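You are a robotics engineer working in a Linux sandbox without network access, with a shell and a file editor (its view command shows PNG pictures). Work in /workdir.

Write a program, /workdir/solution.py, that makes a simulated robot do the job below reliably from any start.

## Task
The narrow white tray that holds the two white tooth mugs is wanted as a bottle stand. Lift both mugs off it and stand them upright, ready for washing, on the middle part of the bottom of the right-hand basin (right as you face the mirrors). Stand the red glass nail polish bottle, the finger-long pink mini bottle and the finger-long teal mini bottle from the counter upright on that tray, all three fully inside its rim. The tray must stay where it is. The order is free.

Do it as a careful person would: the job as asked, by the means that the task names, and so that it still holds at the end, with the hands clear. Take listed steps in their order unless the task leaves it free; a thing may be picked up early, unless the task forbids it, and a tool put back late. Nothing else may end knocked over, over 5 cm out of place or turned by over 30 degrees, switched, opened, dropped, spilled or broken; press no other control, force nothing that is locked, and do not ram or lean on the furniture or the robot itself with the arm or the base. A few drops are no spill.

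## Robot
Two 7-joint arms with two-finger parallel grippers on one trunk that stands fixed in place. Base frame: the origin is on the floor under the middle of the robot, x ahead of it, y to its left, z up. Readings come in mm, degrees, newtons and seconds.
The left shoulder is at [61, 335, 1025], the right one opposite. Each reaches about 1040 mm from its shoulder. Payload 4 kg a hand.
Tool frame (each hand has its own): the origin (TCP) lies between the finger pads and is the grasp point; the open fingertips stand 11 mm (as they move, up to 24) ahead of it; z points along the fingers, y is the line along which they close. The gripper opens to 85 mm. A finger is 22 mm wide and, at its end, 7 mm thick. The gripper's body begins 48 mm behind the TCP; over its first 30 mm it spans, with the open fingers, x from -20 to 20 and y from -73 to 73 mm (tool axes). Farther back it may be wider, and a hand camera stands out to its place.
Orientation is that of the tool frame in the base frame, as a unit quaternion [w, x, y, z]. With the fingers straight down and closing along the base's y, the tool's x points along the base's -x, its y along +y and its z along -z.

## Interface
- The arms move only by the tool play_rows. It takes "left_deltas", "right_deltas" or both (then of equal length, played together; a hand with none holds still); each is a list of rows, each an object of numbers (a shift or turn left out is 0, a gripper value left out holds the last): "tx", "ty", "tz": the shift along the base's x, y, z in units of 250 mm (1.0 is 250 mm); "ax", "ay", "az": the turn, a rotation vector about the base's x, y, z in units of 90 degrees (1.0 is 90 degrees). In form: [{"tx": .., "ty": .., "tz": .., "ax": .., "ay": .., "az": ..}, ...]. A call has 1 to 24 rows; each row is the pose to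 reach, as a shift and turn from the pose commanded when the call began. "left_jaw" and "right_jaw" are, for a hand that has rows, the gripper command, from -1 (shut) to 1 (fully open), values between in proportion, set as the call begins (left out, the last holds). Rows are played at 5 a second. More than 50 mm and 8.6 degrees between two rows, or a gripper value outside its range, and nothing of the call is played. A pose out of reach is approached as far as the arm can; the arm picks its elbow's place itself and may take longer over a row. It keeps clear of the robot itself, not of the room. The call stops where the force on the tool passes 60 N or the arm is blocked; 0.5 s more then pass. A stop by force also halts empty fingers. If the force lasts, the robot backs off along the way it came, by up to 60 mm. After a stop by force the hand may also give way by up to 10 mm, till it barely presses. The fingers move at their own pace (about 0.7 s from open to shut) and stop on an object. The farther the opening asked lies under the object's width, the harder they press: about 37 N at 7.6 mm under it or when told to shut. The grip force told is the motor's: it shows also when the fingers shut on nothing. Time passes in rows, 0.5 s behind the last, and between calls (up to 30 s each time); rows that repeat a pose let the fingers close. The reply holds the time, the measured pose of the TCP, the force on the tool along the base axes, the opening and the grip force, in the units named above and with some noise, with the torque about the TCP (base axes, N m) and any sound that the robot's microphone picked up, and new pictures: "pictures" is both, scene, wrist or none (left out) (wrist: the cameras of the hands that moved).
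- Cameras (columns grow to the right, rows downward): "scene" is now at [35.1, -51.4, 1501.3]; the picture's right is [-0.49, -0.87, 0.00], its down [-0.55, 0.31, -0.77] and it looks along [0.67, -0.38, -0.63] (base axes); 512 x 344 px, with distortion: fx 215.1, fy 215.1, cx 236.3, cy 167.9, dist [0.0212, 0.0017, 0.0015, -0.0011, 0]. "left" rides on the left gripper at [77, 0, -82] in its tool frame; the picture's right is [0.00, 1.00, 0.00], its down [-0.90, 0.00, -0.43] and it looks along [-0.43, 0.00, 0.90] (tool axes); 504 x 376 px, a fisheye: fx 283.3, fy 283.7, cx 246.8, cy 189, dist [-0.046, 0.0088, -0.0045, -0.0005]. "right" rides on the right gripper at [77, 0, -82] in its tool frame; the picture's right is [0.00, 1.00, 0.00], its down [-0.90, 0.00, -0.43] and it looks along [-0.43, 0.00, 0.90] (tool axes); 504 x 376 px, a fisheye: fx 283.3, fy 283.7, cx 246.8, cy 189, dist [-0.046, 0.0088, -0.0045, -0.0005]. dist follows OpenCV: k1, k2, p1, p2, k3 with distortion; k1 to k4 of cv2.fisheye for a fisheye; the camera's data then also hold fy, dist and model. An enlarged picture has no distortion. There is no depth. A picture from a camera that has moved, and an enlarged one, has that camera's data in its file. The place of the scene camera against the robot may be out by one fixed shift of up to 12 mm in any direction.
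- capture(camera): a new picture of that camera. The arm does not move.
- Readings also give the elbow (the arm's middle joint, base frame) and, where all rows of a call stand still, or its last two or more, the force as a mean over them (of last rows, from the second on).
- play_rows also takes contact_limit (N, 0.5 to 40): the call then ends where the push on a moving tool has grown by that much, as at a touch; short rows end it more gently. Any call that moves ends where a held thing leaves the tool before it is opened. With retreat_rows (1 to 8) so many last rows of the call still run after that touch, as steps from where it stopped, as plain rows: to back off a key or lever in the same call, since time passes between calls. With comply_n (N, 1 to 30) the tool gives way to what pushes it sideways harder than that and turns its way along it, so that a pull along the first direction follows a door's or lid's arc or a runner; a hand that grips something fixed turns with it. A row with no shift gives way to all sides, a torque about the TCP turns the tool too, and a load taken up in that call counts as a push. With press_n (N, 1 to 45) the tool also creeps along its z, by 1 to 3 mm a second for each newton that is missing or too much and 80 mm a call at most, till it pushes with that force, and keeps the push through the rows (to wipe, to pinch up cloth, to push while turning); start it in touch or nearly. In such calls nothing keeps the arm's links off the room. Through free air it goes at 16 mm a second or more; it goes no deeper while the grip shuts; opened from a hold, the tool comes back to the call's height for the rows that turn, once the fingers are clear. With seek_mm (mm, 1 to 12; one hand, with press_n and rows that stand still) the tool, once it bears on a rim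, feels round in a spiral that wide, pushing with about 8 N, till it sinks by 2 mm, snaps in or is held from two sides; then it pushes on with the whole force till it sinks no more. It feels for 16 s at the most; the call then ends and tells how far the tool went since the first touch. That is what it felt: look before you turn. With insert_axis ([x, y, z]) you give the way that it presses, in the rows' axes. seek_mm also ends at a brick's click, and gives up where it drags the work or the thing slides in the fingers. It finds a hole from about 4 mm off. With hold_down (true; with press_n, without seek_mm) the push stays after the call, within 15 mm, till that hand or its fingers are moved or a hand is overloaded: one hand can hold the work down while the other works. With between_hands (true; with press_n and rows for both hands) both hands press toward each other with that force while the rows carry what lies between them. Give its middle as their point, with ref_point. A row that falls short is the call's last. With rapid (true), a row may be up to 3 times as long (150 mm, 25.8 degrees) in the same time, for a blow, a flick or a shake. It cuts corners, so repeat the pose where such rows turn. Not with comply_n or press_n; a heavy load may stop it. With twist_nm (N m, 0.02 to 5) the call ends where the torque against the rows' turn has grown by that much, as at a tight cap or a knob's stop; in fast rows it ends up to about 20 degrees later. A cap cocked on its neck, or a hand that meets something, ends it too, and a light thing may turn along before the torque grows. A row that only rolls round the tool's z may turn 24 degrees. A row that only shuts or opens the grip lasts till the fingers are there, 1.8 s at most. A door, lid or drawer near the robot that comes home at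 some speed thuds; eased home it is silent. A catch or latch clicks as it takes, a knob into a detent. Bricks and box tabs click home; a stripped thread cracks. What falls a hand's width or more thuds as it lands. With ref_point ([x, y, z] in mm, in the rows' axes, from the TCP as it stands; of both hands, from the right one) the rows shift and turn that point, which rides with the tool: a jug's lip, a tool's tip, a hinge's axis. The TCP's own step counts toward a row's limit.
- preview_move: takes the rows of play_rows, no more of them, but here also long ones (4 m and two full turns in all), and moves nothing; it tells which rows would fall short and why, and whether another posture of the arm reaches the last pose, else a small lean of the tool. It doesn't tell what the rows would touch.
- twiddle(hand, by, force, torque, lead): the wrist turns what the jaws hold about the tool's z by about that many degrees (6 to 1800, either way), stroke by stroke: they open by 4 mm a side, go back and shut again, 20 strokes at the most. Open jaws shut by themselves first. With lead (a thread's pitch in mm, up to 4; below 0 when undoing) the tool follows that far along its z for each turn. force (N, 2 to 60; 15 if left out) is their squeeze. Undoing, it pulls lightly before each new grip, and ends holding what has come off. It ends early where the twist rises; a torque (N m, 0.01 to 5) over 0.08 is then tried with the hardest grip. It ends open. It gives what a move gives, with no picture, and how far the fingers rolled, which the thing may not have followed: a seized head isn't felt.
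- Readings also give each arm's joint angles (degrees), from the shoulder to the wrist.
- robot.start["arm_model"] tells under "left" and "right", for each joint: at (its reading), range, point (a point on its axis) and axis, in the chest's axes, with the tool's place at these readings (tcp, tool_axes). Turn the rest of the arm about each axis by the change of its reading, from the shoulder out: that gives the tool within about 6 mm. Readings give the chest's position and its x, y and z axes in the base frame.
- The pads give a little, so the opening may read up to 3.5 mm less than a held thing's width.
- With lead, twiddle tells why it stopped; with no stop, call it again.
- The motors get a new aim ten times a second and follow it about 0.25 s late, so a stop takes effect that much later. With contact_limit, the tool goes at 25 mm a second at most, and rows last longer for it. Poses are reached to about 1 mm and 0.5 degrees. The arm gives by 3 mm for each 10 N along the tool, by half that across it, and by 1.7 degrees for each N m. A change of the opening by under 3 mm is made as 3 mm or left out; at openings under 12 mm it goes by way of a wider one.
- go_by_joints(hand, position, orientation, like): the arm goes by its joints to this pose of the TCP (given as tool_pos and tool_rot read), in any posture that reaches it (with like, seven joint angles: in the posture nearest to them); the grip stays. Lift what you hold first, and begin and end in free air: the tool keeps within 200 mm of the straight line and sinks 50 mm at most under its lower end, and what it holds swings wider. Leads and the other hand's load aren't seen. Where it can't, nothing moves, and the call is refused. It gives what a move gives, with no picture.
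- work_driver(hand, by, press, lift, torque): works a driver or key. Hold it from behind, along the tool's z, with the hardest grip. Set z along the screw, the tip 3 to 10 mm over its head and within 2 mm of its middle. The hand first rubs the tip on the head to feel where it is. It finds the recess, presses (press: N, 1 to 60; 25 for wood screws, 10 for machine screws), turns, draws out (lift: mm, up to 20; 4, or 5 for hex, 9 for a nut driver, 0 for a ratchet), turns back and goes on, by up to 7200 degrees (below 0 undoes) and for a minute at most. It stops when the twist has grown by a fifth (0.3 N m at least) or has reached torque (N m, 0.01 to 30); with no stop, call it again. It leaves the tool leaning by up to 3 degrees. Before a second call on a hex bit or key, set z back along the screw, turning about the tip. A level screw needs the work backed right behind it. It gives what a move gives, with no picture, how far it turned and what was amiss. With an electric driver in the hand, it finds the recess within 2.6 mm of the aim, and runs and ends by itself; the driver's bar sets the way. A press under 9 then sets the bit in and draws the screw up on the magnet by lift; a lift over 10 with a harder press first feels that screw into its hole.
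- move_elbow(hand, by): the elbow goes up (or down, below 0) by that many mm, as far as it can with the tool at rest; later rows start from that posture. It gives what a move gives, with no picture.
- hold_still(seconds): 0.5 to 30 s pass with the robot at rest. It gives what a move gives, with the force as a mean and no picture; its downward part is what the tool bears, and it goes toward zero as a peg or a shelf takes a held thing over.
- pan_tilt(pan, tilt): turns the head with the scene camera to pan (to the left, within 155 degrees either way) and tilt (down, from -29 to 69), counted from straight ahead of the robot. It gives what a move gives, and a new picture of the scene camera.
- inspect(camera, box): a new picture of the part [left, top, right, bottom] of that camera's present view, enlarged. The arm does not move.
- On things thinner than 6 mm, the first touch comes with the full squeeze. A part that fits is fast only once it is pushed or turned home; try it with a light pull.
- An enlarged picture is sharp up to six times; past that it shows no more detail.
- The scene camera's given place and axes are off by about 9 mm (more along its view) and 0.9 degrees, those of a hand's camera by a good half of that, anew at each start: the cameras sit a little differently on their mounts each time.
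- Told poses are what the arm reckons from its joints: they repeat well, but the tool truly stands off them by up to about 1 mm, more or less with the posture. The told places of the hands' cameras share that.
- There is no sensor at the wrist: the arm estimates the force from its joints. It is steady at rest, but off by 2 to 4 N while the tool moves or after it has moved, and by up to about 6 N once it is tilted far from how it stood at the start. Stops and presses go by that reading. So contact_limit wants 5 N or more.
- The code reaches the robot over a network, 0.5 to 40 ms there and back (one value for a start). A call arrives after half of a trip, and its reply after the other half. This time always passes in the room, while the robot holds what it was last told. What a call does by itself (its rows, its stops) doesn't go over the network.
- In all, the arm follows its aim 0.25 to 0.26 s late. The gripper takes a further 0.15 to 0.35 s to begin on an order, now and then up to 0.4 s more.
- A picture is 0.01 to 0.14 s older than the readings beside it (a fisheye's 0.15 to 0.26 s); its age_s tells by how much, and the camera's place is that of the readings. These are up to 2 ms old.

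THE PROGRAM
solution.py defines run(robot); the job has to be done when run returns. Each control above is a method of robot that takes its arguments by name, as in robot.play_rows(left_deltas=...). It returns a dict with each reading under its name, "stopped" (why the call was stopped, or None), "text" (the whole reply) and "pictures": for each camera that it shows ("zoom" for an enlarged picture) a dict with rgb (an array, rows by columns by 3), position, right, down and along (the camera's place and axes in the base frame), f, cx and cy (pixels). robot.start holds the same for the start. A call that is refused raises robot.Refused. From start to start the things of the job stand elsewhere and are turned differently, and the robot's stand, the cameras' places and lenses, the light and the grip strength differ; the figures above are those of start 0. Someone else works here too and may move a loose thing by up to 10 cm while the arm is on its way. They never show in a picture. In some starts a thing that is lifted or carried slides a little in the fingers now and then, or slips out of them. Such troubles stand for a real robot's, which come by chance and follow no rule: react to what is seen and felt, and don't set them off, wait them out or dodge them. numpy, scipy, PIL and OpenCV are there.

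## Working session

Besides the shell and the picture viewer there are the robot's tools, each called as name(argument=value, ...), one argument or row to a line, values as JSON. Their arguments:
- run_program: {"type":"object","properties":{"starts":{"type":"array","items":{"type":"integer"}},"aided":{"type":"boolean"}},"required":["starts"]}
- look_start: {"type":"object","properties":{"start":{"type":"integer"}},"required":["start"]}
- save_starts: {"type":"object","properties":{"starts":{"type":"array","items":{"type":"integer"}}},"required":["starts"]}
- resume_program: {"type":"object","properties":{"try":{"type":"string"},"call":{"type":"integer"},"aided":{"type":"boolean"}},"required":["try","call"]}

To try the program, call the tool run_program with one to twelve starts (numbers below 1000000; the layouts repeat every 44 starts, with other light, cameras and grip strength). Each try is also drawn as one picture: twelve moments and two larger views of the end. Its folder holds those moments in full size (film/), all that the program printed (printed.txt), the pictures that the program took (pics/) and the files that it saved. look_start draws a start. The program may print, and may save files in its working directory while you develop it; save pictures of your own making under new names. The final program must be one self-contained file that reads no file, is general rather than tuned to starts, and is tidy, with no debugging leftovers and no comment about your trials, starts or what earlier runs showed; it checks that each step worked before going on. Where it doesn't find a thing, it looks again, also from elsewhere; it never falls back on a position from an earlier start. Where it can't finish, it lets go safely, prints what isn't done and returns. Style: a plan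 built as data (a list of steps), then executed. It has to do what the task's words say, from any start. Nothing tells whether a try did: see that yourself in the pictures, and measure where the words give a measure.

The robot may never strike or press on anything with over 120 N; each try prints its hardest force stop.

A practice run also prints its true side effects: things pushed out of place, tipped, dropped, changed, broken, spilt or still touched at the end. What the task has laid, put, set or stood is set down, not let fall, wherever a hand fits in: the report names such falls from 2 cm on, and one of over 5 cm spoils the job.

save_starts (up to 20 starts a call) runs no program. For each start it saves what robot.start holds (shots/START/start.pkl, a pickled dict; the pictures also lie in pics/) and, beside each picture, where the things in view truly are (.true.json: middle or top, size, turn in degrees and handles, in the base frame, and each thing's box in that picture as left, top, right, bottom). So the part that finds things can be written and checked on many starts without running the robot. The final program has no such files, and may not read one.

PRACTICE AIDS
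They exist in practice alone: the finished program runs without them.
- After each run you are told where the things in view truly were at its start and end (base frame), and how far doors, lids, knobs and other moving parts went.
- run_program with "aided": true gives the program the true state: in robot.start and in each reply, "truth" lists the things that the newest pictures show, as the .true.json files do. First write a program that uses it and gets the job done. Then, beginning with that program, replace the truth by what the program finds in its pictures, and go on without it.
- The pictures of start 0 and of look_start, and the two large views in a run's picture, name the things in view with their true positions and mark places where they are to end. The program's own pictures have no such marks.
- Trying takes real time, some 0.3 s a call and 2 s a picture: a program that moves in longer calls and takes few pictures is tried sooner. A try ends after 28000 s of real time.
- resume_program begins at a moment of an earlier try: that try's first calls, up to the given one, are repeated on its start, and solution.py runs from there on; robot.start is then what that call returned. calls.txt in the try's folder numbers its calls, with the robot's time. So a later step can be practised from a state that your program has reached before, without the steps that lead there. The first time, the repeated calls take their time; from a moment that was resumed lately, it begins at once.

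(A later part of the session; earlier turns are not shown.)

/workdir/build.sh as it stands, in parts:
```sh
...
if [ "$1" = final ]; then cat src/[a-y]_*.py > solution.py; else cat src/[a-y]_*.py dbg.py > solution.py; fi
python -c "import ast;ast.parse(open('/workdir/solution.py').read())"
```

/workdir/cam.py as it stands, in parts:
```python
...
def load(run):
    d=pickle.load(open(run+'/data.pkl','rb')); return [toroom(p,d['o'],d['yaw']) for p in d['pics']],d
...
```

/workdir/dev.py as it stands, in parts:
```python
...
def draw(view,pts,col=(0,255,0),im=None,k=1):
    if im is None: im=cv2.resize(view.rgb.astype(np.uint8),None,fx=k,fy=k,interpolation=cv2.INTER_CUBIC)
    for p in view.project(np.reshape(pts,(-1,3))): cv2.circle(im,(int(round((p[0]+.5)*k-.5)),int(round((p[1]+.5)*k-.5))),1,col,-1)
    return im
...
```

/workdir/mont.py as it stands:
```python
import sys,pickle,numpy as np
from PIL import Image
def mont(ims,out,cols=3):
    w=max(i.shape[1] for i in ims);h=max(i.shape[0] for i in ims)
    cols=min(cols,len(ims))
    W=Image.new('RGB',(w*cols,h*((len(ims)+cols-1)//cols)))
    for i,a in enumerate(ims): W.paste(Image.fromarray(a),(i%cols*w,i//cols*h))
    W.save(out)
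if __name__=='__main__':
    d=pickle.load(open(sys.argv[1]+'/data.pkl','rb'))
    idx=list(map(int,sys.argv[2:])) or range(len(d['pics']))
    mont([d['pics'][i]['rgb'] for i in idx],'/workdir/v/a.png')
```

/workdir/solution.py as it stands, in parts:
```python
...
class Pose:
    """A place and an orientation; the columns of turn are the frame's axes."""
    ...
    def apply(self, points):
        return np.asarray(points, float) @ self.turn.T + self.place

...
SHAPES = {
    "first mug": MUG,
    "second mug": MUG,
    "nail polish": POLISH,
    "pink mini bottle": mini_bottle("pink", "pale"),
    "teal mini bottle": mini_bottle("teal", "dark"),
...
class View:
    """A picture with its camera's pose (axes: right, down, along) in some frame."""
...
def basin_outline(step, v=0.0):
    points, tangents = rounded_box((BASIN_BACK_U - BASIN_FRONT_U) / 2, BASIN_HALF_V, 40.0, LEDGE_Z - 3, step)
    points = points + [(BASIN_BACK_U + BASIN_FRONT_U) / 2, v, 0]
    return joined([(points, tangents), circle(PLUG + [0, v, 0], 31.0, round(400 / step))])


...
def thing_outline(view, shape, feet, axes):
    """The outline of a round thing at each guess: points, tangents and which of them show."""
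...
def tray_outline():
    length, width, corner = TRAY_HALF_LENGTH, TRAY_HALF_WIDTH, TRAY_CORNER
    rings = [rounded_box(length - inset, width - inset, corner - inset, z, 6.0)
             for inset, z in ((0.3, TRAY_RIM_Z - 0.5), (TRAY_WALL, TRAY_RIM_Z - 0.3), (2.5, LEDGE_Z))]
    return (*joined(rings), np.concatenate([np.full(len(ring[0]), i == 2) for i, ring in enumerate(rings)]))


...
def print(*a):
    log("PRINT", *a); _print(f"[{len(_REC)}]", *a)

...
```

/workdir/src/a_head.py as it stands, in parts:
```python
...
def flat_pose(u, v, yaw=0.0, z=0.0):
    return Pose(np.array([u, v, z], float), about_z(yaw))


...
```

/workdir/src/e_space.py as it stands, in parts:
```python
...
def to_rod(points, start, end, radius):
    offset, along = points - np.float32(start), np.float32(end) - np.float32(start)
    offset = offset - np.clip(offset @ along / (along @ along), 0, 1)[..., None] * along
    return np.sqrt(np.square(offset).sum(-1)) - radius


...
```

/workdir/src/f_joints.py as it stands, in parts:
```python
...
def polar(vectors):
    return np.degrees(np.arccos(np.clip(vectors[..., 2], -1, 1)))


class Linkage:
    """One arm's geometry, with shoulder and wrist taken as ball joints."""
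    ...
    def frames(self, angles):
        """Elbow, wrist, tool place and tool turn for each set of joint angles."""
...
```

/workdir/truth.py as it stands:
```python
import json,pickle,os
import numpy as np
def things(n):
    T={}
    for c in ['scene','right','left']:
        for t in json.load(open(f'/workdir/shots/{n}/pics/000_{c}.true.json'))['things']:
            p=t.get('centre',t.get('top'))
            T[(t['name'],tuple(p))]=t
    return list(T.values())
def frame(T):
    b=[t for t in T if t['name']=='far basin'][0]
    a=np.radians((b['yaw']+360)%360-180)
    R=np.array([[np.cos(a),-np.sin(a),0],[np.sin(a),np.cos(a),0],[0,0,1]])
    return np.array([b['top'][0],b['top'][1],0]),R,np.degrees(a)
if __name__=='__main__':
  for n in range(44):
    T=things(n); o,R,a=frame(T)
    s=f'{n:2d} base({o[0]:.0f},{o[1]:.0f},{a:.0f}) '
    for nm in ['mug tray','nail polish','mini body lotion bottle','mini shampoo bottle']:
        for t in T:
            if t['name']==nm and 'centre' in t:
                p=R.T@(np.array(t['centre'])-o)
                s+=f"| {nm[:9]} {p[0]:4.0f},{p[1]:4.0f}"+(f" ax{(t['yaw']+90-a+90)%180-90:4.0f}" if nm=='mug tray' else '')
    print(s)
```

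```bash
cd /workdir && sed -n 1,95p runs/012_start0/log.txt | cut -c1-220
```

```text
[0] camera [1.2 0.6 2.8] 1.13
[0] camera [ -4.7   0.  -11.9] 1.10
[0] vanity [ 673.9 -162.8    0. ] 0.80 0.60
[0] route left 0.0s [array([-363.,  793., 1150.])]
[1] route right 0.0s [array([-150.,   20., 1170.])]
[4] refit [-7.9  0.5  0. ] -0.79 0.57
[4] room [ 666.  -162.5    0. ] 0.01
[4] route right 0.0s [array([-150.,   20., 1170.])]
[9] stand first mug [165.5  80.5 929. ] lean0.0 e0.84 c1.00 s2.34 
[9] stand first mug [223.8 111.5 929. ] lean0.0 e0.67 c1.00 s1.86 
[9] stand first mug [223.8 111.5 929. ] lean0.0 e0.77 c0.63 s2.13 
[9] tray [193.2  96.6 929. ] 28.22 0.58
[9] route right 0.0s [array([-148., -503., 1057.])]
[15] stand nail polish [ 125.6 -616.6  813. ] lean0.0 e0.53 c0.43 s1.20 
[15] stand nail polish [ -87.3 -402.8  813. ] lean0.0 e0.22 c0.43 s0.69 
[15] stand nail polish [ 126.2 -617.1  813. ] lean0.0 e0.55 c0.43 s1.23 
[15] stand nail polish [ 134.3 -370.4  813. ] lean0.0 e0.67 c0.80 s1.74 
[15] stand pink mini bottle [  14.8 -403.7  813. ] lean0.0 e0.63 c0.79 s1.66 
[15] stand teal mini bottle [ -74.7 -395.8  813. ] lean0.0 e0.59 c0.70 s1.52 
[15] SURVEY 10s {'first ': [166.0, 81.0, 929.0, 0], 'second': [224.0, 111.0, 929.0, 0], 'nail p': [134.0, -370.0, 813.0, 0], 'pink m': [15.0, -404.0, 813.0, 0], 'teal m': [-75.0, -396.0, 813.0, 0]}
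[15] PLAN 8s [('first ', 38.0, -116.0), ('second', -18.0, -52.0), ('pink m', 47.0, -9.0), ('teal m', 0.0, 9.0), ('nail p', -47.0, -9.0)]
[15] TAKE first mug right sur4 t36o h37 c4.7 at[ 145.5   96.4 1004.8] empty[-31. -23.  53. -61. -46. 105.] loaded[  0.   0.  95. -90.   0. 105.]
[15] route right 0.1s [array([-150., -300., 1150.]), array([  84.,   51., 1110.])]
[18] opening 27.01 -> 27.20 F [ 0.3 -2.1 -1.4] [  84.    50.9 1109.8]
[20] stand first mug [169.3  82.4 929. ] lean0.0 e0.68 c1.00 s1.88 
[23] stand first mug [169.6  82.5 929. ] lean0.0 e0.53 c0.96 s1.46 
[25] opening 0.00 -> 10.00 F [ 1.  -0.2 -0.4] [ 149.8   97.6 1004.8]
[29] held first mug [-40.1  22.8  69.9] lean145.5 e0.47 c0.81 s1.30 was [-41.   21.7  65.2] lean143.9
[29] LEAVE first mug right sur4 t35o h87 c2.5 at[  12.2 -122.5  906.3] empty[ -2. -37.  54.  -4. -74. 107.] loaded[  0.   0.  22.  -4. -68. 121.]
[29] route right 0.2s [array([ -30.,    0., 1150.]), array([   8., -190., 1027.])]
[33] held first mug [-37.3  21.4  68. ] lean147.5 e0.57 c0.72 s1.58 was [-40.1  22.8  69.9] lean145.5
[36] held first mug [-34.1  21.7  69.8] lean150.3 e0.53 c0.79 s1.48 was [-37.3  21.4  68. ] lean147.5
[38] glide off [0.1 0.1 3.8] F [ 0.9 -1.1  5.5] [-15.  52. -12.  61. -22.  71. 106.]
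[39] opening 21.91 -> 22.40 F [ 2.2 -0.4  1.3] [  12.9 -120.6  903.4]
[40] glide off [-0.3 -0.4 -3.9] F [ 1.9 -0.5  0.2] [-18.  50. -12.  55. -21.  80. 106.]
[43] stand first mug [  37.7 -118.1  827. ] lean0.0 e0.60 c0.89 s1.67 
[43] TAKE second mug left sur0 t54o h-10 c3.2 at[223.8 111.5 981. ] empty[ -62.   11.   15. -124.   22.   31.] loaded[  0.   0.  95. -90.   0. 105.]
[43] route right 0.1s [array([-362., -458., 1150.])]
[44] route left 0.1s [array([-150.,  150., 1050.]), array([  99.,  133., 1012.])]
[47] opening 76.00 -> 76.50 F [ 0.5  0.1 -1.3] [  99.4  133.3 1011.2]
[49] stand first mug [228.5 111.8 929. ] lean0.0 e0.72 c1.00 s2.00 
[52] stand first mug [228.4 111.9 929. ] lean0.0 e0.71 c1.00 s1.97 
[54] opening 0.00 -> 58.40 F [ 0.6 -1.   0. ] [228.4 111.5 981.1]
[58] held first mug [-45.6  -2.   20.3] lean116.8 e0.58 c0.91 s1.61 was [-42.1   0.   30.6] lean126.0
[58] LEAVE first mug left sur0 t63o h-101 c5.5 at[-19.5 -54.2 876.9] empty[ 11.  57.  29.  21. 114.  59.] loaded[  0.   0.  22.  20. 105.  76.]
[58] route left 0.3s [array([ -30.,    0., 1050.]), array([  0.,  51., 953.])]
[62] held first mug [-46.8  -1.8  18.2] lean115.6 e0.64 c1.00 s1.77 was [-45.6  -2.   20.3] lean116.8
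[65] held first mug [-46.6  -1.3  19.3] lean116.5 e0.63 c0.97 s1.76 was [-46.8  -1.8  18.2] lean115.6
[67] STOPPED play_rows stopped in row 7 (left hand): the force on the tool changed by as much as was asked; the commanded pose now lies on the row's line, as far along as the tool got
[68] glide off [-0.3 -0.5  8. ] F [ 1.1 -0.8 -1.2] [ 11.  81. -52.  37. -14.  57.  90.]
[69] opening 70.60 -> 71.20 F [ 1.2 -0.6 -1.7] [-19.4 -55.8 881.2]
[73] stand first mug [-20.5 -63.1 827. ] lean0.0 e0.69 c1.00 s1.92 
[73] route left 0.0s [array([  93.,  133., 1096.])]
[75] opening 85.00 -> 85.20 F [ 0.1  0.  -1.3] [  93.6  133.1 1096.4]
[77] tray [197.3  96.2 929. ] 27.45 0.69
[77] TAKE pink mini bottle right sur0 t46o h60 c3.9 at[  14.8 -403.7  868. ] empty[-12. -20.  61. -23. -40. 122.] loaded[   0.    0.   22.  -62. -107.   62.]
[77] route left 0.3s [array([-150.,  150., 1050.]), array([-362.,  784., 1150.])]
[79] route right 0.1s [array([  -8., -444.,  990.])]
[81] opening 45.00 -> 45.20 F [ 2.2  0.1 -0.8] [  -8.4 -443.5  989.6]
[83] stand pink mini bottle [  13.4 -404.8  813. ] lean0.0 e0.65 c0.56 s1.49 
[86] stand pink mini bottle [  13.5 -404.4  813. ] lean0.0 e0.64 c0.57 s1.49 
[88] opening 0.00 -> 29.10 F [ 0.4 -0.4  0.3] [  13.3 -404.4  868.3]
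[92] held pink mini bottle [-38.3  -1.7  37.1] lean132.2 e0.63 c0.32 s1.07 was [-39.6   0.   38.2] lean134.0
[92] LEAVE pink mini bottle right sur0 t48o h6 c2.0 at[241.5 109.1 982.3] empty[ -48.   -5.   44. -138.   -5.   64.] loaded[   0.    0.   22. -124.  -13.   60.]
[92] route right 1.6s [array([ -30.,  150., 1150.]), array([ 118.,   96., 1042.])]
[96] held pink mini bottle [-41.5  -1.4  34.2] lean130.2 e0.53 c0.49 s1.25 was [-38.3  -1.7  37.1] lean132.2
[99] held pink mini bottle [-36.3  -0.1  29.5] lean130.3 e0.59 c0.43 s1.31 was [-41.5  -1.4  34.2] lean130.2
[99] LEAVE pink mini bottle right sur0 t50o h8 c2.7 at[244.2 108.8 975.8] empty[ -49.   -7.   42. -139.   -7.   62.] loaded[   0.    0.   22. -130.    0.   57.]
[101] route right 0.1s [array([ 114.,  109., 1033.])]
[104] held pink mini bottle [-36.    1.4  29.7] lean130.1 e0.62 c0.49 s1.39 was [-36.3  -0.1  29.5] lean130.3
[107] held pink mini bottle [-37.    3.1  30. ] lean130.2 e0.67 c0.39 s1.30 was [-36.    1.4  29.7] lean130.1
[109] STOPPED play_rows stopped in row 5 (right hand): the force on the tool changed by as much as was asked; the commanded pose now lies on the row's line, as far along as the tool got
[110] glide off [-0.6  0.4 17.5] F [ 0.9 -1.1 -0.5] [ 10.  60. -34.  44.  58.  37. -44.]
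[110] PRINT the pink mini bottle met something 13 mm above its place
[112] LEAVE pink mini bottle right sur0 t50o h-66 c6.6 at[-10.6  63.6 874.7] empty[-10.  23.  60. -20.  45. 120.] loaded[  0.   0.  22.   0.   0. 132.]
[112] route right 0.1s [array([ -30.,  150., 1050.]), array([ -11.,   64., 1007.])]
[116] held pink mini bottle [-37.2   3.4  30.4] lean130.8 e0.62 c0.34 s1.14 was [-37.    3.1  30. ] lean130.2
[119] held pink mini bottle [-37.7   1.3  29.4] lean130.1 e0.69 c0.24 s0.80 was [-37.2   3.4  30.4] lean130.8
[121] STOPPED play_rows stopped in row 4 (right hand): the force on the tool changed by as much as was asked; the commanded pose now lies on the row's line, as far along as the tool got
[122] glide off [-0.4  0.6 16.1] F [-0.1 -0.1  0.1] [  46.   66.   12.   46.   36.   87. -118.]
[122] PRINT the pink mini bottle met something 12 mm above its place
[124] LEAVE pink mini bottle right sur0 t50o h72 c1.3 at[ 16.7 116.3 874.8] empty[ -8. -24.  60. -15. -47. 120.] loaded[  0.   0.  22. -28. -88.  99.]
[124] route right 0.6s [array([ -30.,    0., 1050.]), array([-11.,  29., 974.])]
[126] REFUSED go_by_joints it found no way there; nothing moved
[126] PRINT go_by_joints was refused: it found no way there; nothing moved
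[126] LEAVE pink mini bottle right sur0 t50o h-68 c10.6 at[-15.4  17.9 874.8] empty[ -9.  23.  60. -19.  46. 120.] loaded[  0.   0.  95. -90.   0. 105.]
[126] route right 0.1s [array([-105.,   18.,  980.])]
[129] held pink mini bottle [-37.3   1.2  29.6] lean129.6 e0.60 c0.37 s1.23 was [-37.7   1.3  29.4] lean130.1
[130] glide off [-1.  -0.7 -6.2] F [ 0.   0.4 -0.3] [  40.   55.    2.   54.   46.   90. -118.]
[130] PRINT the right hand fell short by 6 mm: None
[131] PRINT the pink mini bottle can't be set down there as it is held
[131] LEAVE pink mini bottle right sur0 t50o h62 c1.5 at[ 16.6 105.3 874.6] empty[-12. -22.  60. -23. -45. 120.] loaded[  0.   0.  22. -43. -82.  98.]
[131] route right 0.6s [array([ -30., -150., 1050.]), array([-26.,  23., 973.])]
[132] REFUSED go_by_joints it found no way there; nothing moved
[132] PRINT go_by_joints was refused: it found no way there; nothing moved
```

View /workdir/runs/012_start0/film.png

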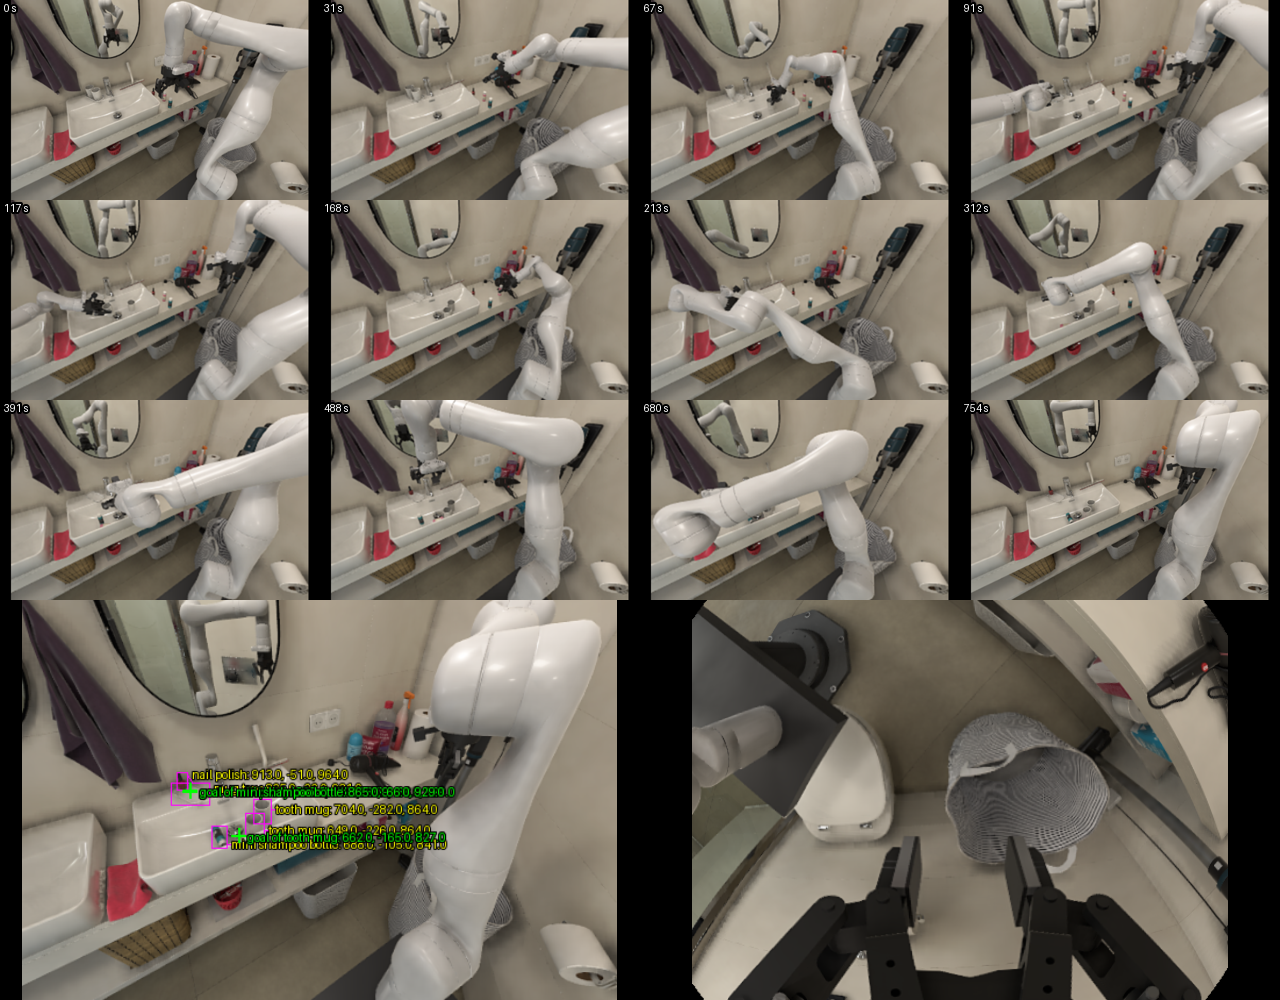

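```bash
cd /workdir && cat > replay.py <<'E'
"""python replay.py RUN LAST : re-run the run's own solution on its recorded replies; keeps drawn finds in G['_DRAW']"""
import sys,pickle,os
import numpy as np,cv2
from mont import mont
class End(BaseException): pass
class Fake:
    class Refused(Exception): pass
    def __init__(s,run,last):
        s.start,s.rec=pickle.load(open(run+'/rec.pkl','rb'));s.i=0;s.last=min(last,len(s.rec))
    def __getattr__(s,name):
        def f(**k):
            if s.i>=s.last: raise End()
            n,a,r=s.rec[s.i];s.i+=1
            if n!=name: print('DIVERGED at',s.i,n,name);raise End()
            if isinstance(r,str): raise s.Refused(r)
            return r
        return f
def replay(run,last=10**6,src=None,echo=False):
    import types
    m=types.ModuleType('sol');sys.modules['sol']=m;G=m.__dict__
    exec(compile(open(src or run+'/solution.py').read(),'sol','exec'),G);G['_ECHO']=True
    if not echo: G['_print']=lambda *a:None
    try: G['run'](Fake(run,last))
    except End: pass
    return G
if __name__=='__main__':
    run=sys.argv[1];G=replay(run,int(sys.argv[2]) if len(sys.argv)>2 else 10**6)
    out=[]
    for i,tag,pic,pose,blind,f in G['_DRAW']:
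        d=dict(i=i,tag=tag,pic=pic,pose=(pose.place,pose.turn),blind=blind>0)
        if hasattr(f,'shape'): d.update(name=G['_name'](f.shape),fit=(f.pose.place,f.pose.turn),e=f.edges,c=f.colours)
        else: d.update(name=tag,fit=(f.place,f.turn))
        out.append(d)
    pickle.dump(out,open(run+'/finds.pkl','wb'));print([(d['i'],d['tag'],d['name'][:4]) for d in out])
E
cat > showf.py <<'E'
from dev import *
def overlay(d,fit=None,col=(0,255,0),im=None):
    v=View(d['pic'],Pose(*d['pose']));p=fit or Pose(*d['fit'])
    if im is None:
        im=v.rgb.copy();im[d['blind']]=im[d['blind']]*0.75+np.array([0,0,50]);im=im.clip(0,255).astype(np.uint8)
    if d['tag']=='tray': pts=tray_outline()[0]@p.turn.T+p.place*[1,1,0]
    elif d['tag']=='basin': pts=p.apply(basin_outline(10)[0])
    else: o=thing_outline(v,SHAPES[d['name']],p.place[None],p.turn[None,:,2]);pts=o[0][o[2]>0]
    draw(v,pts,col,im);cv2.putText(im,f"{d['i']} {d['tag']}",(5,20),0,0.6,(255,255,0),2);return im
if __name__=='__main__':
    F=pickle.load(open(sys.argv[1]+'/finds.pkl','rb'));idx=list(map(int,sys.argv[2:]))
    mont([overlay(d) for d in F if d['i'] in idx],'v/a.png',3)
E
export OMP_NUM_THREADS=1 OPENBLAS_NUM_THREADS=1; time python replay.py runs/012_start0 125 && python showf.py runs/012_start0 29 36 58 92 99 107
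```

```text
[(4, 'basin', 'basi'), (9, 'stand', 'firs'), (9, 'stand', 'firs'), (9, 'stand', 'firs'), (9, 'tray', 'tray'), (15, 'stand', 'nail'), (15, 'stand', 'nail'), (15, 'stand', 'nail'), (15, 'stand', 'nail'), (15, 'stand', 'pink'), (15, 'stand', 'teal'), (20, 'stand', 'firs'), (23, 'stand', 'firs'), (29, 'held', 'firs'), (33, 'held', 'firs'), (36, 'held', 'firs'), (43, 'stand', 'firs'), (49, 'stand', 'firs'), (52, 'stand', 'firs'), (58, 'held', 'firs'), (62, 'held', 'firs'), (65, 'held', 'firs'), (73, 'stand', 'firs'), (77, 'tray', 'tray'), (83, 'stand', 'pink'), (86, 'stand', 'pink'), (92, 'held', 'pink'), (96, 'held', 'pink'), (99, 'held', 'pink'), (104, 'held', 'pink'), (107, 'held', 'pink'), (116, 'held', 'pink'), (119, 'held', 'pink')]
real	0m25.883s
user	0m25.663s
sys	0m0.406s
```

View /workdir/v/a.png

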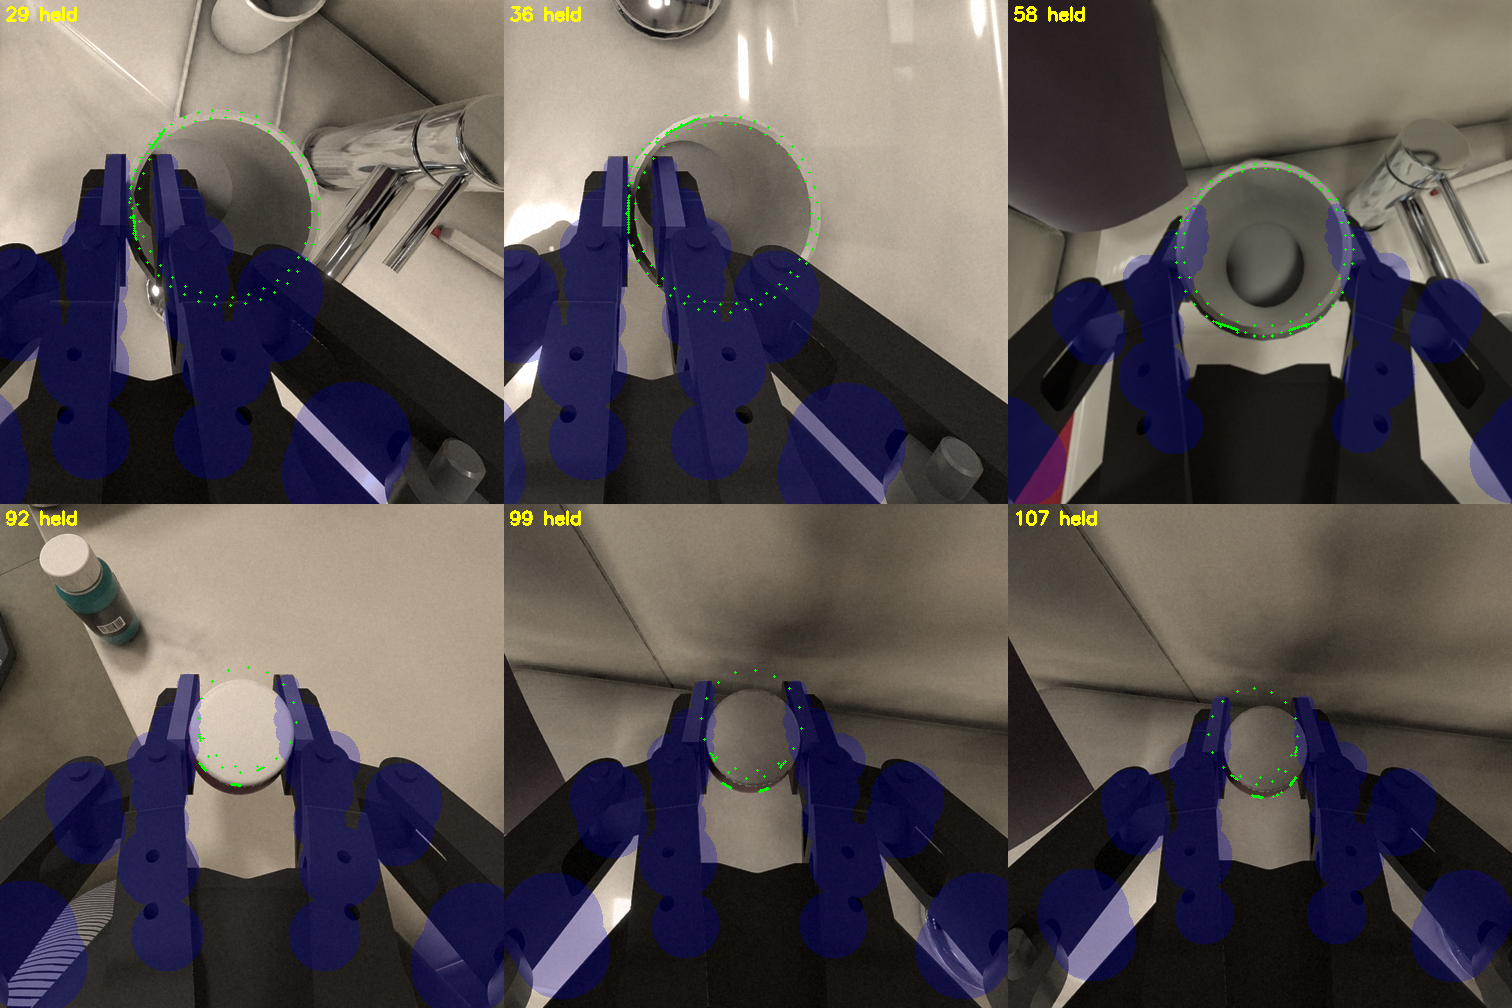

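```bash
cd /workdir && cat > raw.py <<'E'
import sys,pickle,numpy as np
np.set_printoptions(precision=1,suppress=True,linewidth=200)
st,rec=pickle.load(open(sys.argv[1]+'/rec.pkl','rb'))
for a in sys.argv[2:]:
    lo,hi=(list(map(int,a.split('-')))*2)[:2]
    for i in range(lo,hi+1):
        n,k,r=rec[i-1];h=k.get('hand') or ('left' if 'left_deltas' in k else 'right' if 'right_deltas' in k else None) or globals().get('h','right')
        if n in('inspect','capture'): continue
        rows=k.get(h+'_deltas');arg=''
        if rows: arg=f"{len(rows)} rows to {np.array([rows[-1].get(c,0) for c in('tx','ty','tz')])*250} "+str({x:round(y,2) for x,y in k.items() if 'deltas' not in x})
        if n=='go_by_joints': arg=f"{np.array(k['position'])} {np.array(k['like']).round()}"
        if isinstance(r,str): print(i,n,arg,r);continue
        print(i,n,arg,'->',r['clock'],r[h+'_tool_pos'],'F',r[h+'_ft_force'],'w',r[h+'_gripper_width'],np.array(r[h+'_joint angles']).round().astype(int),(r['stopped'] or '')[:40])
E
python raw.py runs/012_start0 37-41 66-70 108-114 120-133; python - <<'E'
import pickle
st,rec=pickle.load(open('/workdir/runs/012_start0/rec.pkl','rb'))
for i in (38,109): print(rec[i-1][2]['text'][:420]);print()
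E
```

```text
37 play_rows 1 rows to [-0.3  0.5 -9.8] {'contact_limit': 14} -> 68.8 [678.2, -283.5, 915.2] F [0.7, -0.2, 0.7] w 9.2 [-15  50 -12  61 -22  72 106] 
38 play_rows 7 rows to [  0.6   0.1 -15.7] {'contact_limit': 6} -> 70.7 [678.9, -283.3, 903.3] F [0.9, -1.1, 5.5] w 9.2 [-15  52 -12  61 -22  71 106] 
39 play_rows 4 rows to [0 0 0] {'right_jaw': -0.48} -> 72.9 [678.9, -283.1, 903.4] F [2.2, -0.4, 1.3] w 22.4 [-15  52 -12  61 -22  71 106] 
40 play_rows 3 rows to [ -2.  -37.   53.5] {} -> 74.0 [676.6, -320.5, 953.0] F [1.9, -0.5, 0.2] w 22.4 [-18  50 -12  55 -21  80 106] 
41 play_rows 3 rows to [ -1.7 -36.3  57.4] {} -> 75.2 [675.4, -357.1, 1010.8] F [1.7, -0.1, -0.2] w 22.4 [-21  49 -12  45 -20  91 104] 
66 play_rows 1 rows to [ 0.7 -0.6 -9.7] {'contact_limit': 14} -> 125.5 [647.8, -218.2, 889.6] F [1.6, -0.8, -2.7] w 58.4 [ 11  81 -52  37 -14  57  89] 
67 play_rows 7 rows to [ -0.9   0.4 -16.3] {'contact_limit': 6} -> 127.4 [646.6, -218.3, 881.3] F [1.2, -0.9, -1.3] w 58.4 [ 11  81 -52  37 -14  57  90] stopped in row 7 (left hand): the force 
68 hold_still  -> 128.4 [646.6, -218.3, 881.3] F [1.1, -0.8, -1.2] w 58.4 [ 11  81 -52  37 -14  57  90] 
69 play_rows 4 rows to [0 0 0] {'left_jaw': 0.66} -> 130.2 [646.6, -218.3, 881.2] F [1.2, -0.6, -1.7] w 71.2 [ 11  81 -52  37 -14  57  90] 
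70 play_rows 3 rows to [10.7 57.  29.4] {} -> 131.4 [657.6, -160.9, 911.0] F [2.2, 0.9, -1.1] w 71.2 [  5  78 -52  42 -14  59  90] 
108 play_rows 1 rows to [ 0.4 -0.4 -9.5] {'contact_limit': 14} -> 201.5 [910.2, -53.2, 990.1] F [1.9, -1.3, 0.9] w 29.1 [ 10  61 -34  44  58  37 -44] 
109 play_rows 7 rows to [  0.1  -0.3 -17.4] {'contact_limit': 6} -> 202.9 [909.5, -53.1, 990.2] F [0.9, -1.2, -0.2] w 29.1 [ 10  60 -34  45  58  37 -44] stopped in row 5 (right hand): the force
110 hold_still  -> 204.0 [909.7, -53.1, 990.2] F [0.9, -1.1, -0.5] w 29.1 [ 10  60 -34  44  58  37 -44] 
111 play_rows 1 rows to [-0.1  0.4  7. ] {} -> 204.7 [909.9, -53.4, 996.5] F [0.9, -0.3, -2.3] w 29.1 [ 10  60 -34  43  58  39 -42] 
112 play_rows 6 rows to [-129.6   -0.2   36.6] {} -> 206.4 [780.1, -54.2, 1033.4] F [0.3, -0.3, -2.2] w 29.1 [ 12  40 -25  76  65  31 -65] 
113 go_by_joints [ 635.9  -12.5 1050. ] [  50.   44.   -0.   60.   51.   78. -101.] -> 210.0 [635.7, -12.4, 1050.8] F [0.2, -1.0, -1.7] w 29.1 [  50   44    1   60   50   77 -100] 
114 go_by_joints [ 655.4  -98.9 1006.7] [  45.   59.   11.   39.   38.   96. -111.] -> 211.6 [655.9, -99.3, 1007.0] F [1.0, 0.0, -0.1] w 29.1 [  46   58   12   40   38   95 -110] 
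120 play_rows 1 rows to [ -0.3  -0.6 -10.2] {'contact_limit': 14} -> 220.3 [655.0, -100.0, 887.0] F [0.6, -0.7, 0.8] w 29.1 [  46   65   12   46   36   87 -118] 
121 play_rows 7 rows to [  0.5   0.4 -16.2] {'contact_limit': 6} -> 221.6 [655.1, -99.0, 886.9] F [0.0, -0.3, 0.3] w 29.1 [  46   66   12   46   36   87 -118] stopped in row 4 (right hand): the force
122 hold_still  -> 222.6 [655.1, -99.0, 886.9] F [-0.1, -0.1, 0.1] w 29.1 [  46   66   12   46   36   87 -118] 
123 play_rows 1 rows to [ 0.6  0.  10.2] {} -> 223.3 [655.1, -99.3, 896.4] F [0.1, -0.6, -0.6] w 29.1 [  46   64   13   48   36   86 -120] 
124 play_rows 5 rows to [  0.7   0.1 110.9] {} -> 224.8 [656.4, -99.4, 1007.7] F [-0.4, -0.7, -0.3] w 29.1 [  46   58   14   40   36   95 -110] 
125 go_by_joints [ 636.  -162.5 1050. ] [  35.   23.    0.   98.   62.   46. -103.] -> 228.7 [636.3, -162.4, 1050.6] F [2.2, -0.9, -2.8] w 29.1 [  36   23    1   98   62   45 -102] 
126 go_by_joints [ 654.9 -133.6  974.1] [-27.  45. -43.  85. 153. -42. -95.] it found no way there; nothing moved
127 go_by_joints [ 560.5 -144.6  979.8] [  45.   45.    0.   73.   45.   88. -128.] -> 231.7 [562.0, -144.7, 985.8] F [3.7, -1.2, 8.6] w 29.1 [  44   44    0   72   46   88 -129] 
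128 hold_still  -> 232.7 [561.7, -144.6, 985.8] F [3.1, -1.2, 9.0] w 29.1 [  44   44    0   72   46   88 -129] 
130 play_rows 4 rows to [ 88.4   0.7 -16.2] {'contact_limit': 14} -> 237.1 [649.1, -144.6, 963.4] F [0.0, 0.4, -0.3] w 29.1 [  40   55    2   54   46   90 -118] 
131 play_rows 4 rows to [-87.4   0.   22.4] {} -> 238.4 [561.3, -144.0, 986.2] F [0.7, 0.3, -0.3] w 29.1 [  44   44    0   72   46   88 -128] 
132 go_by_joints [ 636.  -312.5 1050. ] [ -9.  14.  -0. 113. 107. -21. -94.] it found no way there; nothing moved
133 play_rows 2 rows to [-4.2 32.1 -6.6] {} -> 240.2 [558.1, -113.4, 985.8] F [0.0, -2.9, 9.6] w 29.1 [  47   48    0   66   45   92 -128] 
clock: 70.7
left_tool_pos: [300.3, 624.7, 1150.3]
left_tool_rot: [0.0, 0.335, 0.942, 0.002]
left_ft_force: [1.9, -0.7, -0.9]
left_torque: [0.09, 0.22, -0.1]
left_gripper_width: 85.2
left_gripper_force: 0.1
left_joint angles: [-6.0, 11.9, 58.2, 78.9, -10.2, 94.4, -78.0]
left_elbow: [150.9, 348.2, 1435.0]
right_tool_pos: [678.9, -283.3, 903.3]
right_tool_rot: [-0.166, 0.677, 0.689, 0.197]
right_ft_force: [0.9, -1.1, 5.

clock: 202.9
left_tool_pos: [304.4, 621.0, 1150.1]
left_tool_rot: [-0.001, 0.939, -0.343, 0.0]
left_ft_force: [3.9, -2.0, -0.5]
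left_torque: [0.31, 0.49, -0.07]
left_gripper_width: 85.2
left_gripper_force: 0.0
left_joint angles: [-91.4, 15.7, -56.8, 76.2, 13.1, 94.8, 76.9]
left_elbow: [48.9, 439.0, 1431.0]
right_tool_pos: [909.5, -53.1, 990.2]
right_tool_rot: [-0.066, 0.906, 0.037, 0.417]
right_ft_force: [0.9, -1.2, 
```

```bash
cd /workdir && cat > swings.py <<'E'
from dev import *
for run in sys.argv[1:]:
    st,rec=pickle.load(open(run+'/rec.pkl','rb'));last=dict(st)
    for i,(n,k,r) in enumerate(rec):
        if n=='go_by_joints':
            h=k['hand'];L=Linkage(h,flat_pose(0,0,0,1025));a=np.array(last[h+'_joint angles']);b=np.array(k['like'])
            e,w,p,t=L.frames(np.linspace(a,b,50));stray=to_rod(p,p[0],p[-1]+.01,0).max();sink=min(p[0,2],p[-1,2])-p[:,2].min()
            flip=[j+1 for j in (1,5) if a[j]*b[j]<0]
            if isinstance(r,str) or flip or r['stopped'] or np.abs(np.array(r[h+'_joint angles'])-b).max()>8:
                print(run[-12:],i+1,h,'REFUSED' if isinstance(r,str) else f"ok {r['clock']-last['clock']:.1f}s",f'stray {stray:.0f} sink {sink:.0f} tilt {polar(-t[...,2]).max():.0f}',flip,a.round().astype(int),b.round().astype(int),'' if isinstance(r,str) else (np.array(r[h+'_joint angles'])-b).round().astype(int),'w',last[h+'_gripper_width'])
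        if not isinstance(r,str): last.update(r)
E
python swings.py runs/012_start0; grep -n "no free way" -B6 runs/012_start0/log.txt | cut -c1-200 | head -40
```

```text
s/012_start0 17 right ok 3.5s stray 117 sink 0 tilt 49 [2] [ 59 -21  76 107 -10  39  44] [ 18  35  15  57 -29  58  41] [ 0 -1 -1  1  1 -1  0] w 85.2
s/012_start0 126 right REFUSED stray 134 sink 0 tilt 57 [6] [  36   23    1   98   62   45 -102] [-27  45 -43  85 153 -42 -95]  w 29.1
s/012_start0 132 right REFUSED stray 119 sink 0 tilt 57 [6] [  44   44    0   72   46   88 -128] [ -9  14   0 113 107 -21 -94]  w 29.1
s/012_start0 195 right ok 8.6s stray 53 sink 0 tilt 57 [] [-99  51 -82  89  20  46  44] [ -52   14 -114  120   78   61 -100] [ 3 -2  8 -1  0 -5  1] w 84.8
s/012_start0 251 right REFUSED stray 100 sink 0 tilt 67 [6] [-16  44 -41  71  -1  62  50] [  7  35 -34  89 -79 -33 -99]  w 30.0
s/012_start0 276 right ok 6.5s stray 64 sink 0 tilt 61 [6] [  1  42 -57  89  96  58 -92] [  6  31   0  89 135 -45 -97] [ 2  0  3  0 -1 -1  1] w 84.8
s/012_start0 302 right ok 3.0s stray 35 sink 0 tilt 57 [2] [  11   32    7   84  137  -51 -102] [   0  -12    0  126  121  -20 -112] [-1  0  0  0  1  0 -1] w 40.8
s/012_start0 317 right ok 8.8s stray 81 sink 0 tilt 64 [2, 6] [   0  -12    0  126  121  -20 -111] [ 12  34 -35  90  84  44 -92] [ 2  1  2 -1  0 -1  0] w 85.2
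s/012_start0 320 right ok 5.5s stray 71 sink 0 tilt 63 [6] [ 14  34 -32  89  84  43 -92] [  -6   32  -18   89  148  -40 -106] [ 3  0  5  0 -4 -1  3] w 85.2
s/012_start0 379 right ok 6.6s stray 66 sink 0 tilt 60 [6] [  42   28   38   98   97  -19 -104] [  30   23  -46   93   74   87 -111] [ 2  0  3 -1  0 -1  0] w 85.2
s/012_start0 413 right ok 5.1s stray 38 sink 0 tilt 59 [6] [ 13  34 -33  89  84  44 -92] [ 11  22   0 104 133 -36 -95] [ 0  0  0  0 -1  0  1] w 85.2
127-[159] stand teal mini bottle [ -75.1 -397.8  813. ] lean0.0 e0.58 c0.98 s1.72 
128-[162] stand teal mini bottle [ -74.3 -397.2  813. ] lean0.0 e0.54 c0.98 s1.66 
129-[164] opening 0.00 -> 28.80 F [ 1.5 -0.6 -0.9] [ -74.5 -396.8  868.6]
130-[168] held teal mini bottle [39.7  0.3 38.7] lean134.4 e0.39 c0.85 s1.32 was [39.6  0.  38.2] lean134.0
131-[168] LEAVE teal mini bottle right sur0 t46u h-3 c0.9 at[198.7 107.1 984.4] empty[-46.   2.  45. -93.   5.  91.] loaded[  0.   0.  95. -90.   0. 105.]
132-[168] route right 2.7s None
133:[168] PRINT there is no free way for the right arm
--
226-[279] stand teal mini bottle [ 16.7 117.  827. ] lean0.0 e0.52 c0.44 s1.19 
227-[282] stand teal mini bottle [ 17.3 116.4 827. ] lean0.0 e0.49 c0.50 s1.20 
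228-[284] opening 0.00 -> 29.10 F [ 2.3 -1.6 -0.5] [ 17.2 116.4 881.9]
229-[288] held teal mini bottle [-34.7  -1.3  47.1] lean144.9 e0.55 c0.61 s1.37 was [-33.9   0.   43.3] lean142.0
230-[288] LEAVE teal mini bottle right sur0 t35o h-3 c1.2 at[158.2  84.5 987.5] empty[-37.   2.  53. -75.   4. 106.] loaded[  0.   0.  95. -90.   0. 105.]
231-[288] route right 1.5s None
232:[288] PRINT there is no free way for the right arm
--
263-[323] stand teal mini bottle [ 14.8 116.1 827. ] lean0.0 e0.46 c0.51 s1.15 
264-[326] stand teal mini bottle [ 14.7 114.7 827. ] lean0.0 e0.48 c0.53 s1.20 
265-[328] opening 0.00 -> 29.10 F [ 2.  -1.   1.1] [ 14.2 114.7 882. ]
266-[332] held teal mini bottle [-35.6  -3.4  43. ] lean142.4 e0.48 c0.84 s1.45 was [-33.9   0.   43.3] lean142.0
267-[332] LEAVE teal mini bottle right sur0 t38o h-7 c1.0 at[158.9  84.9 984.9] empty[-39.   5.  52. -79.   9. 103.] loaded[  0.   0.  95. -90.   0. 105.]
268-[332] route right 1.4s None
269:[332] PRINT there is no free way for the right arm
```

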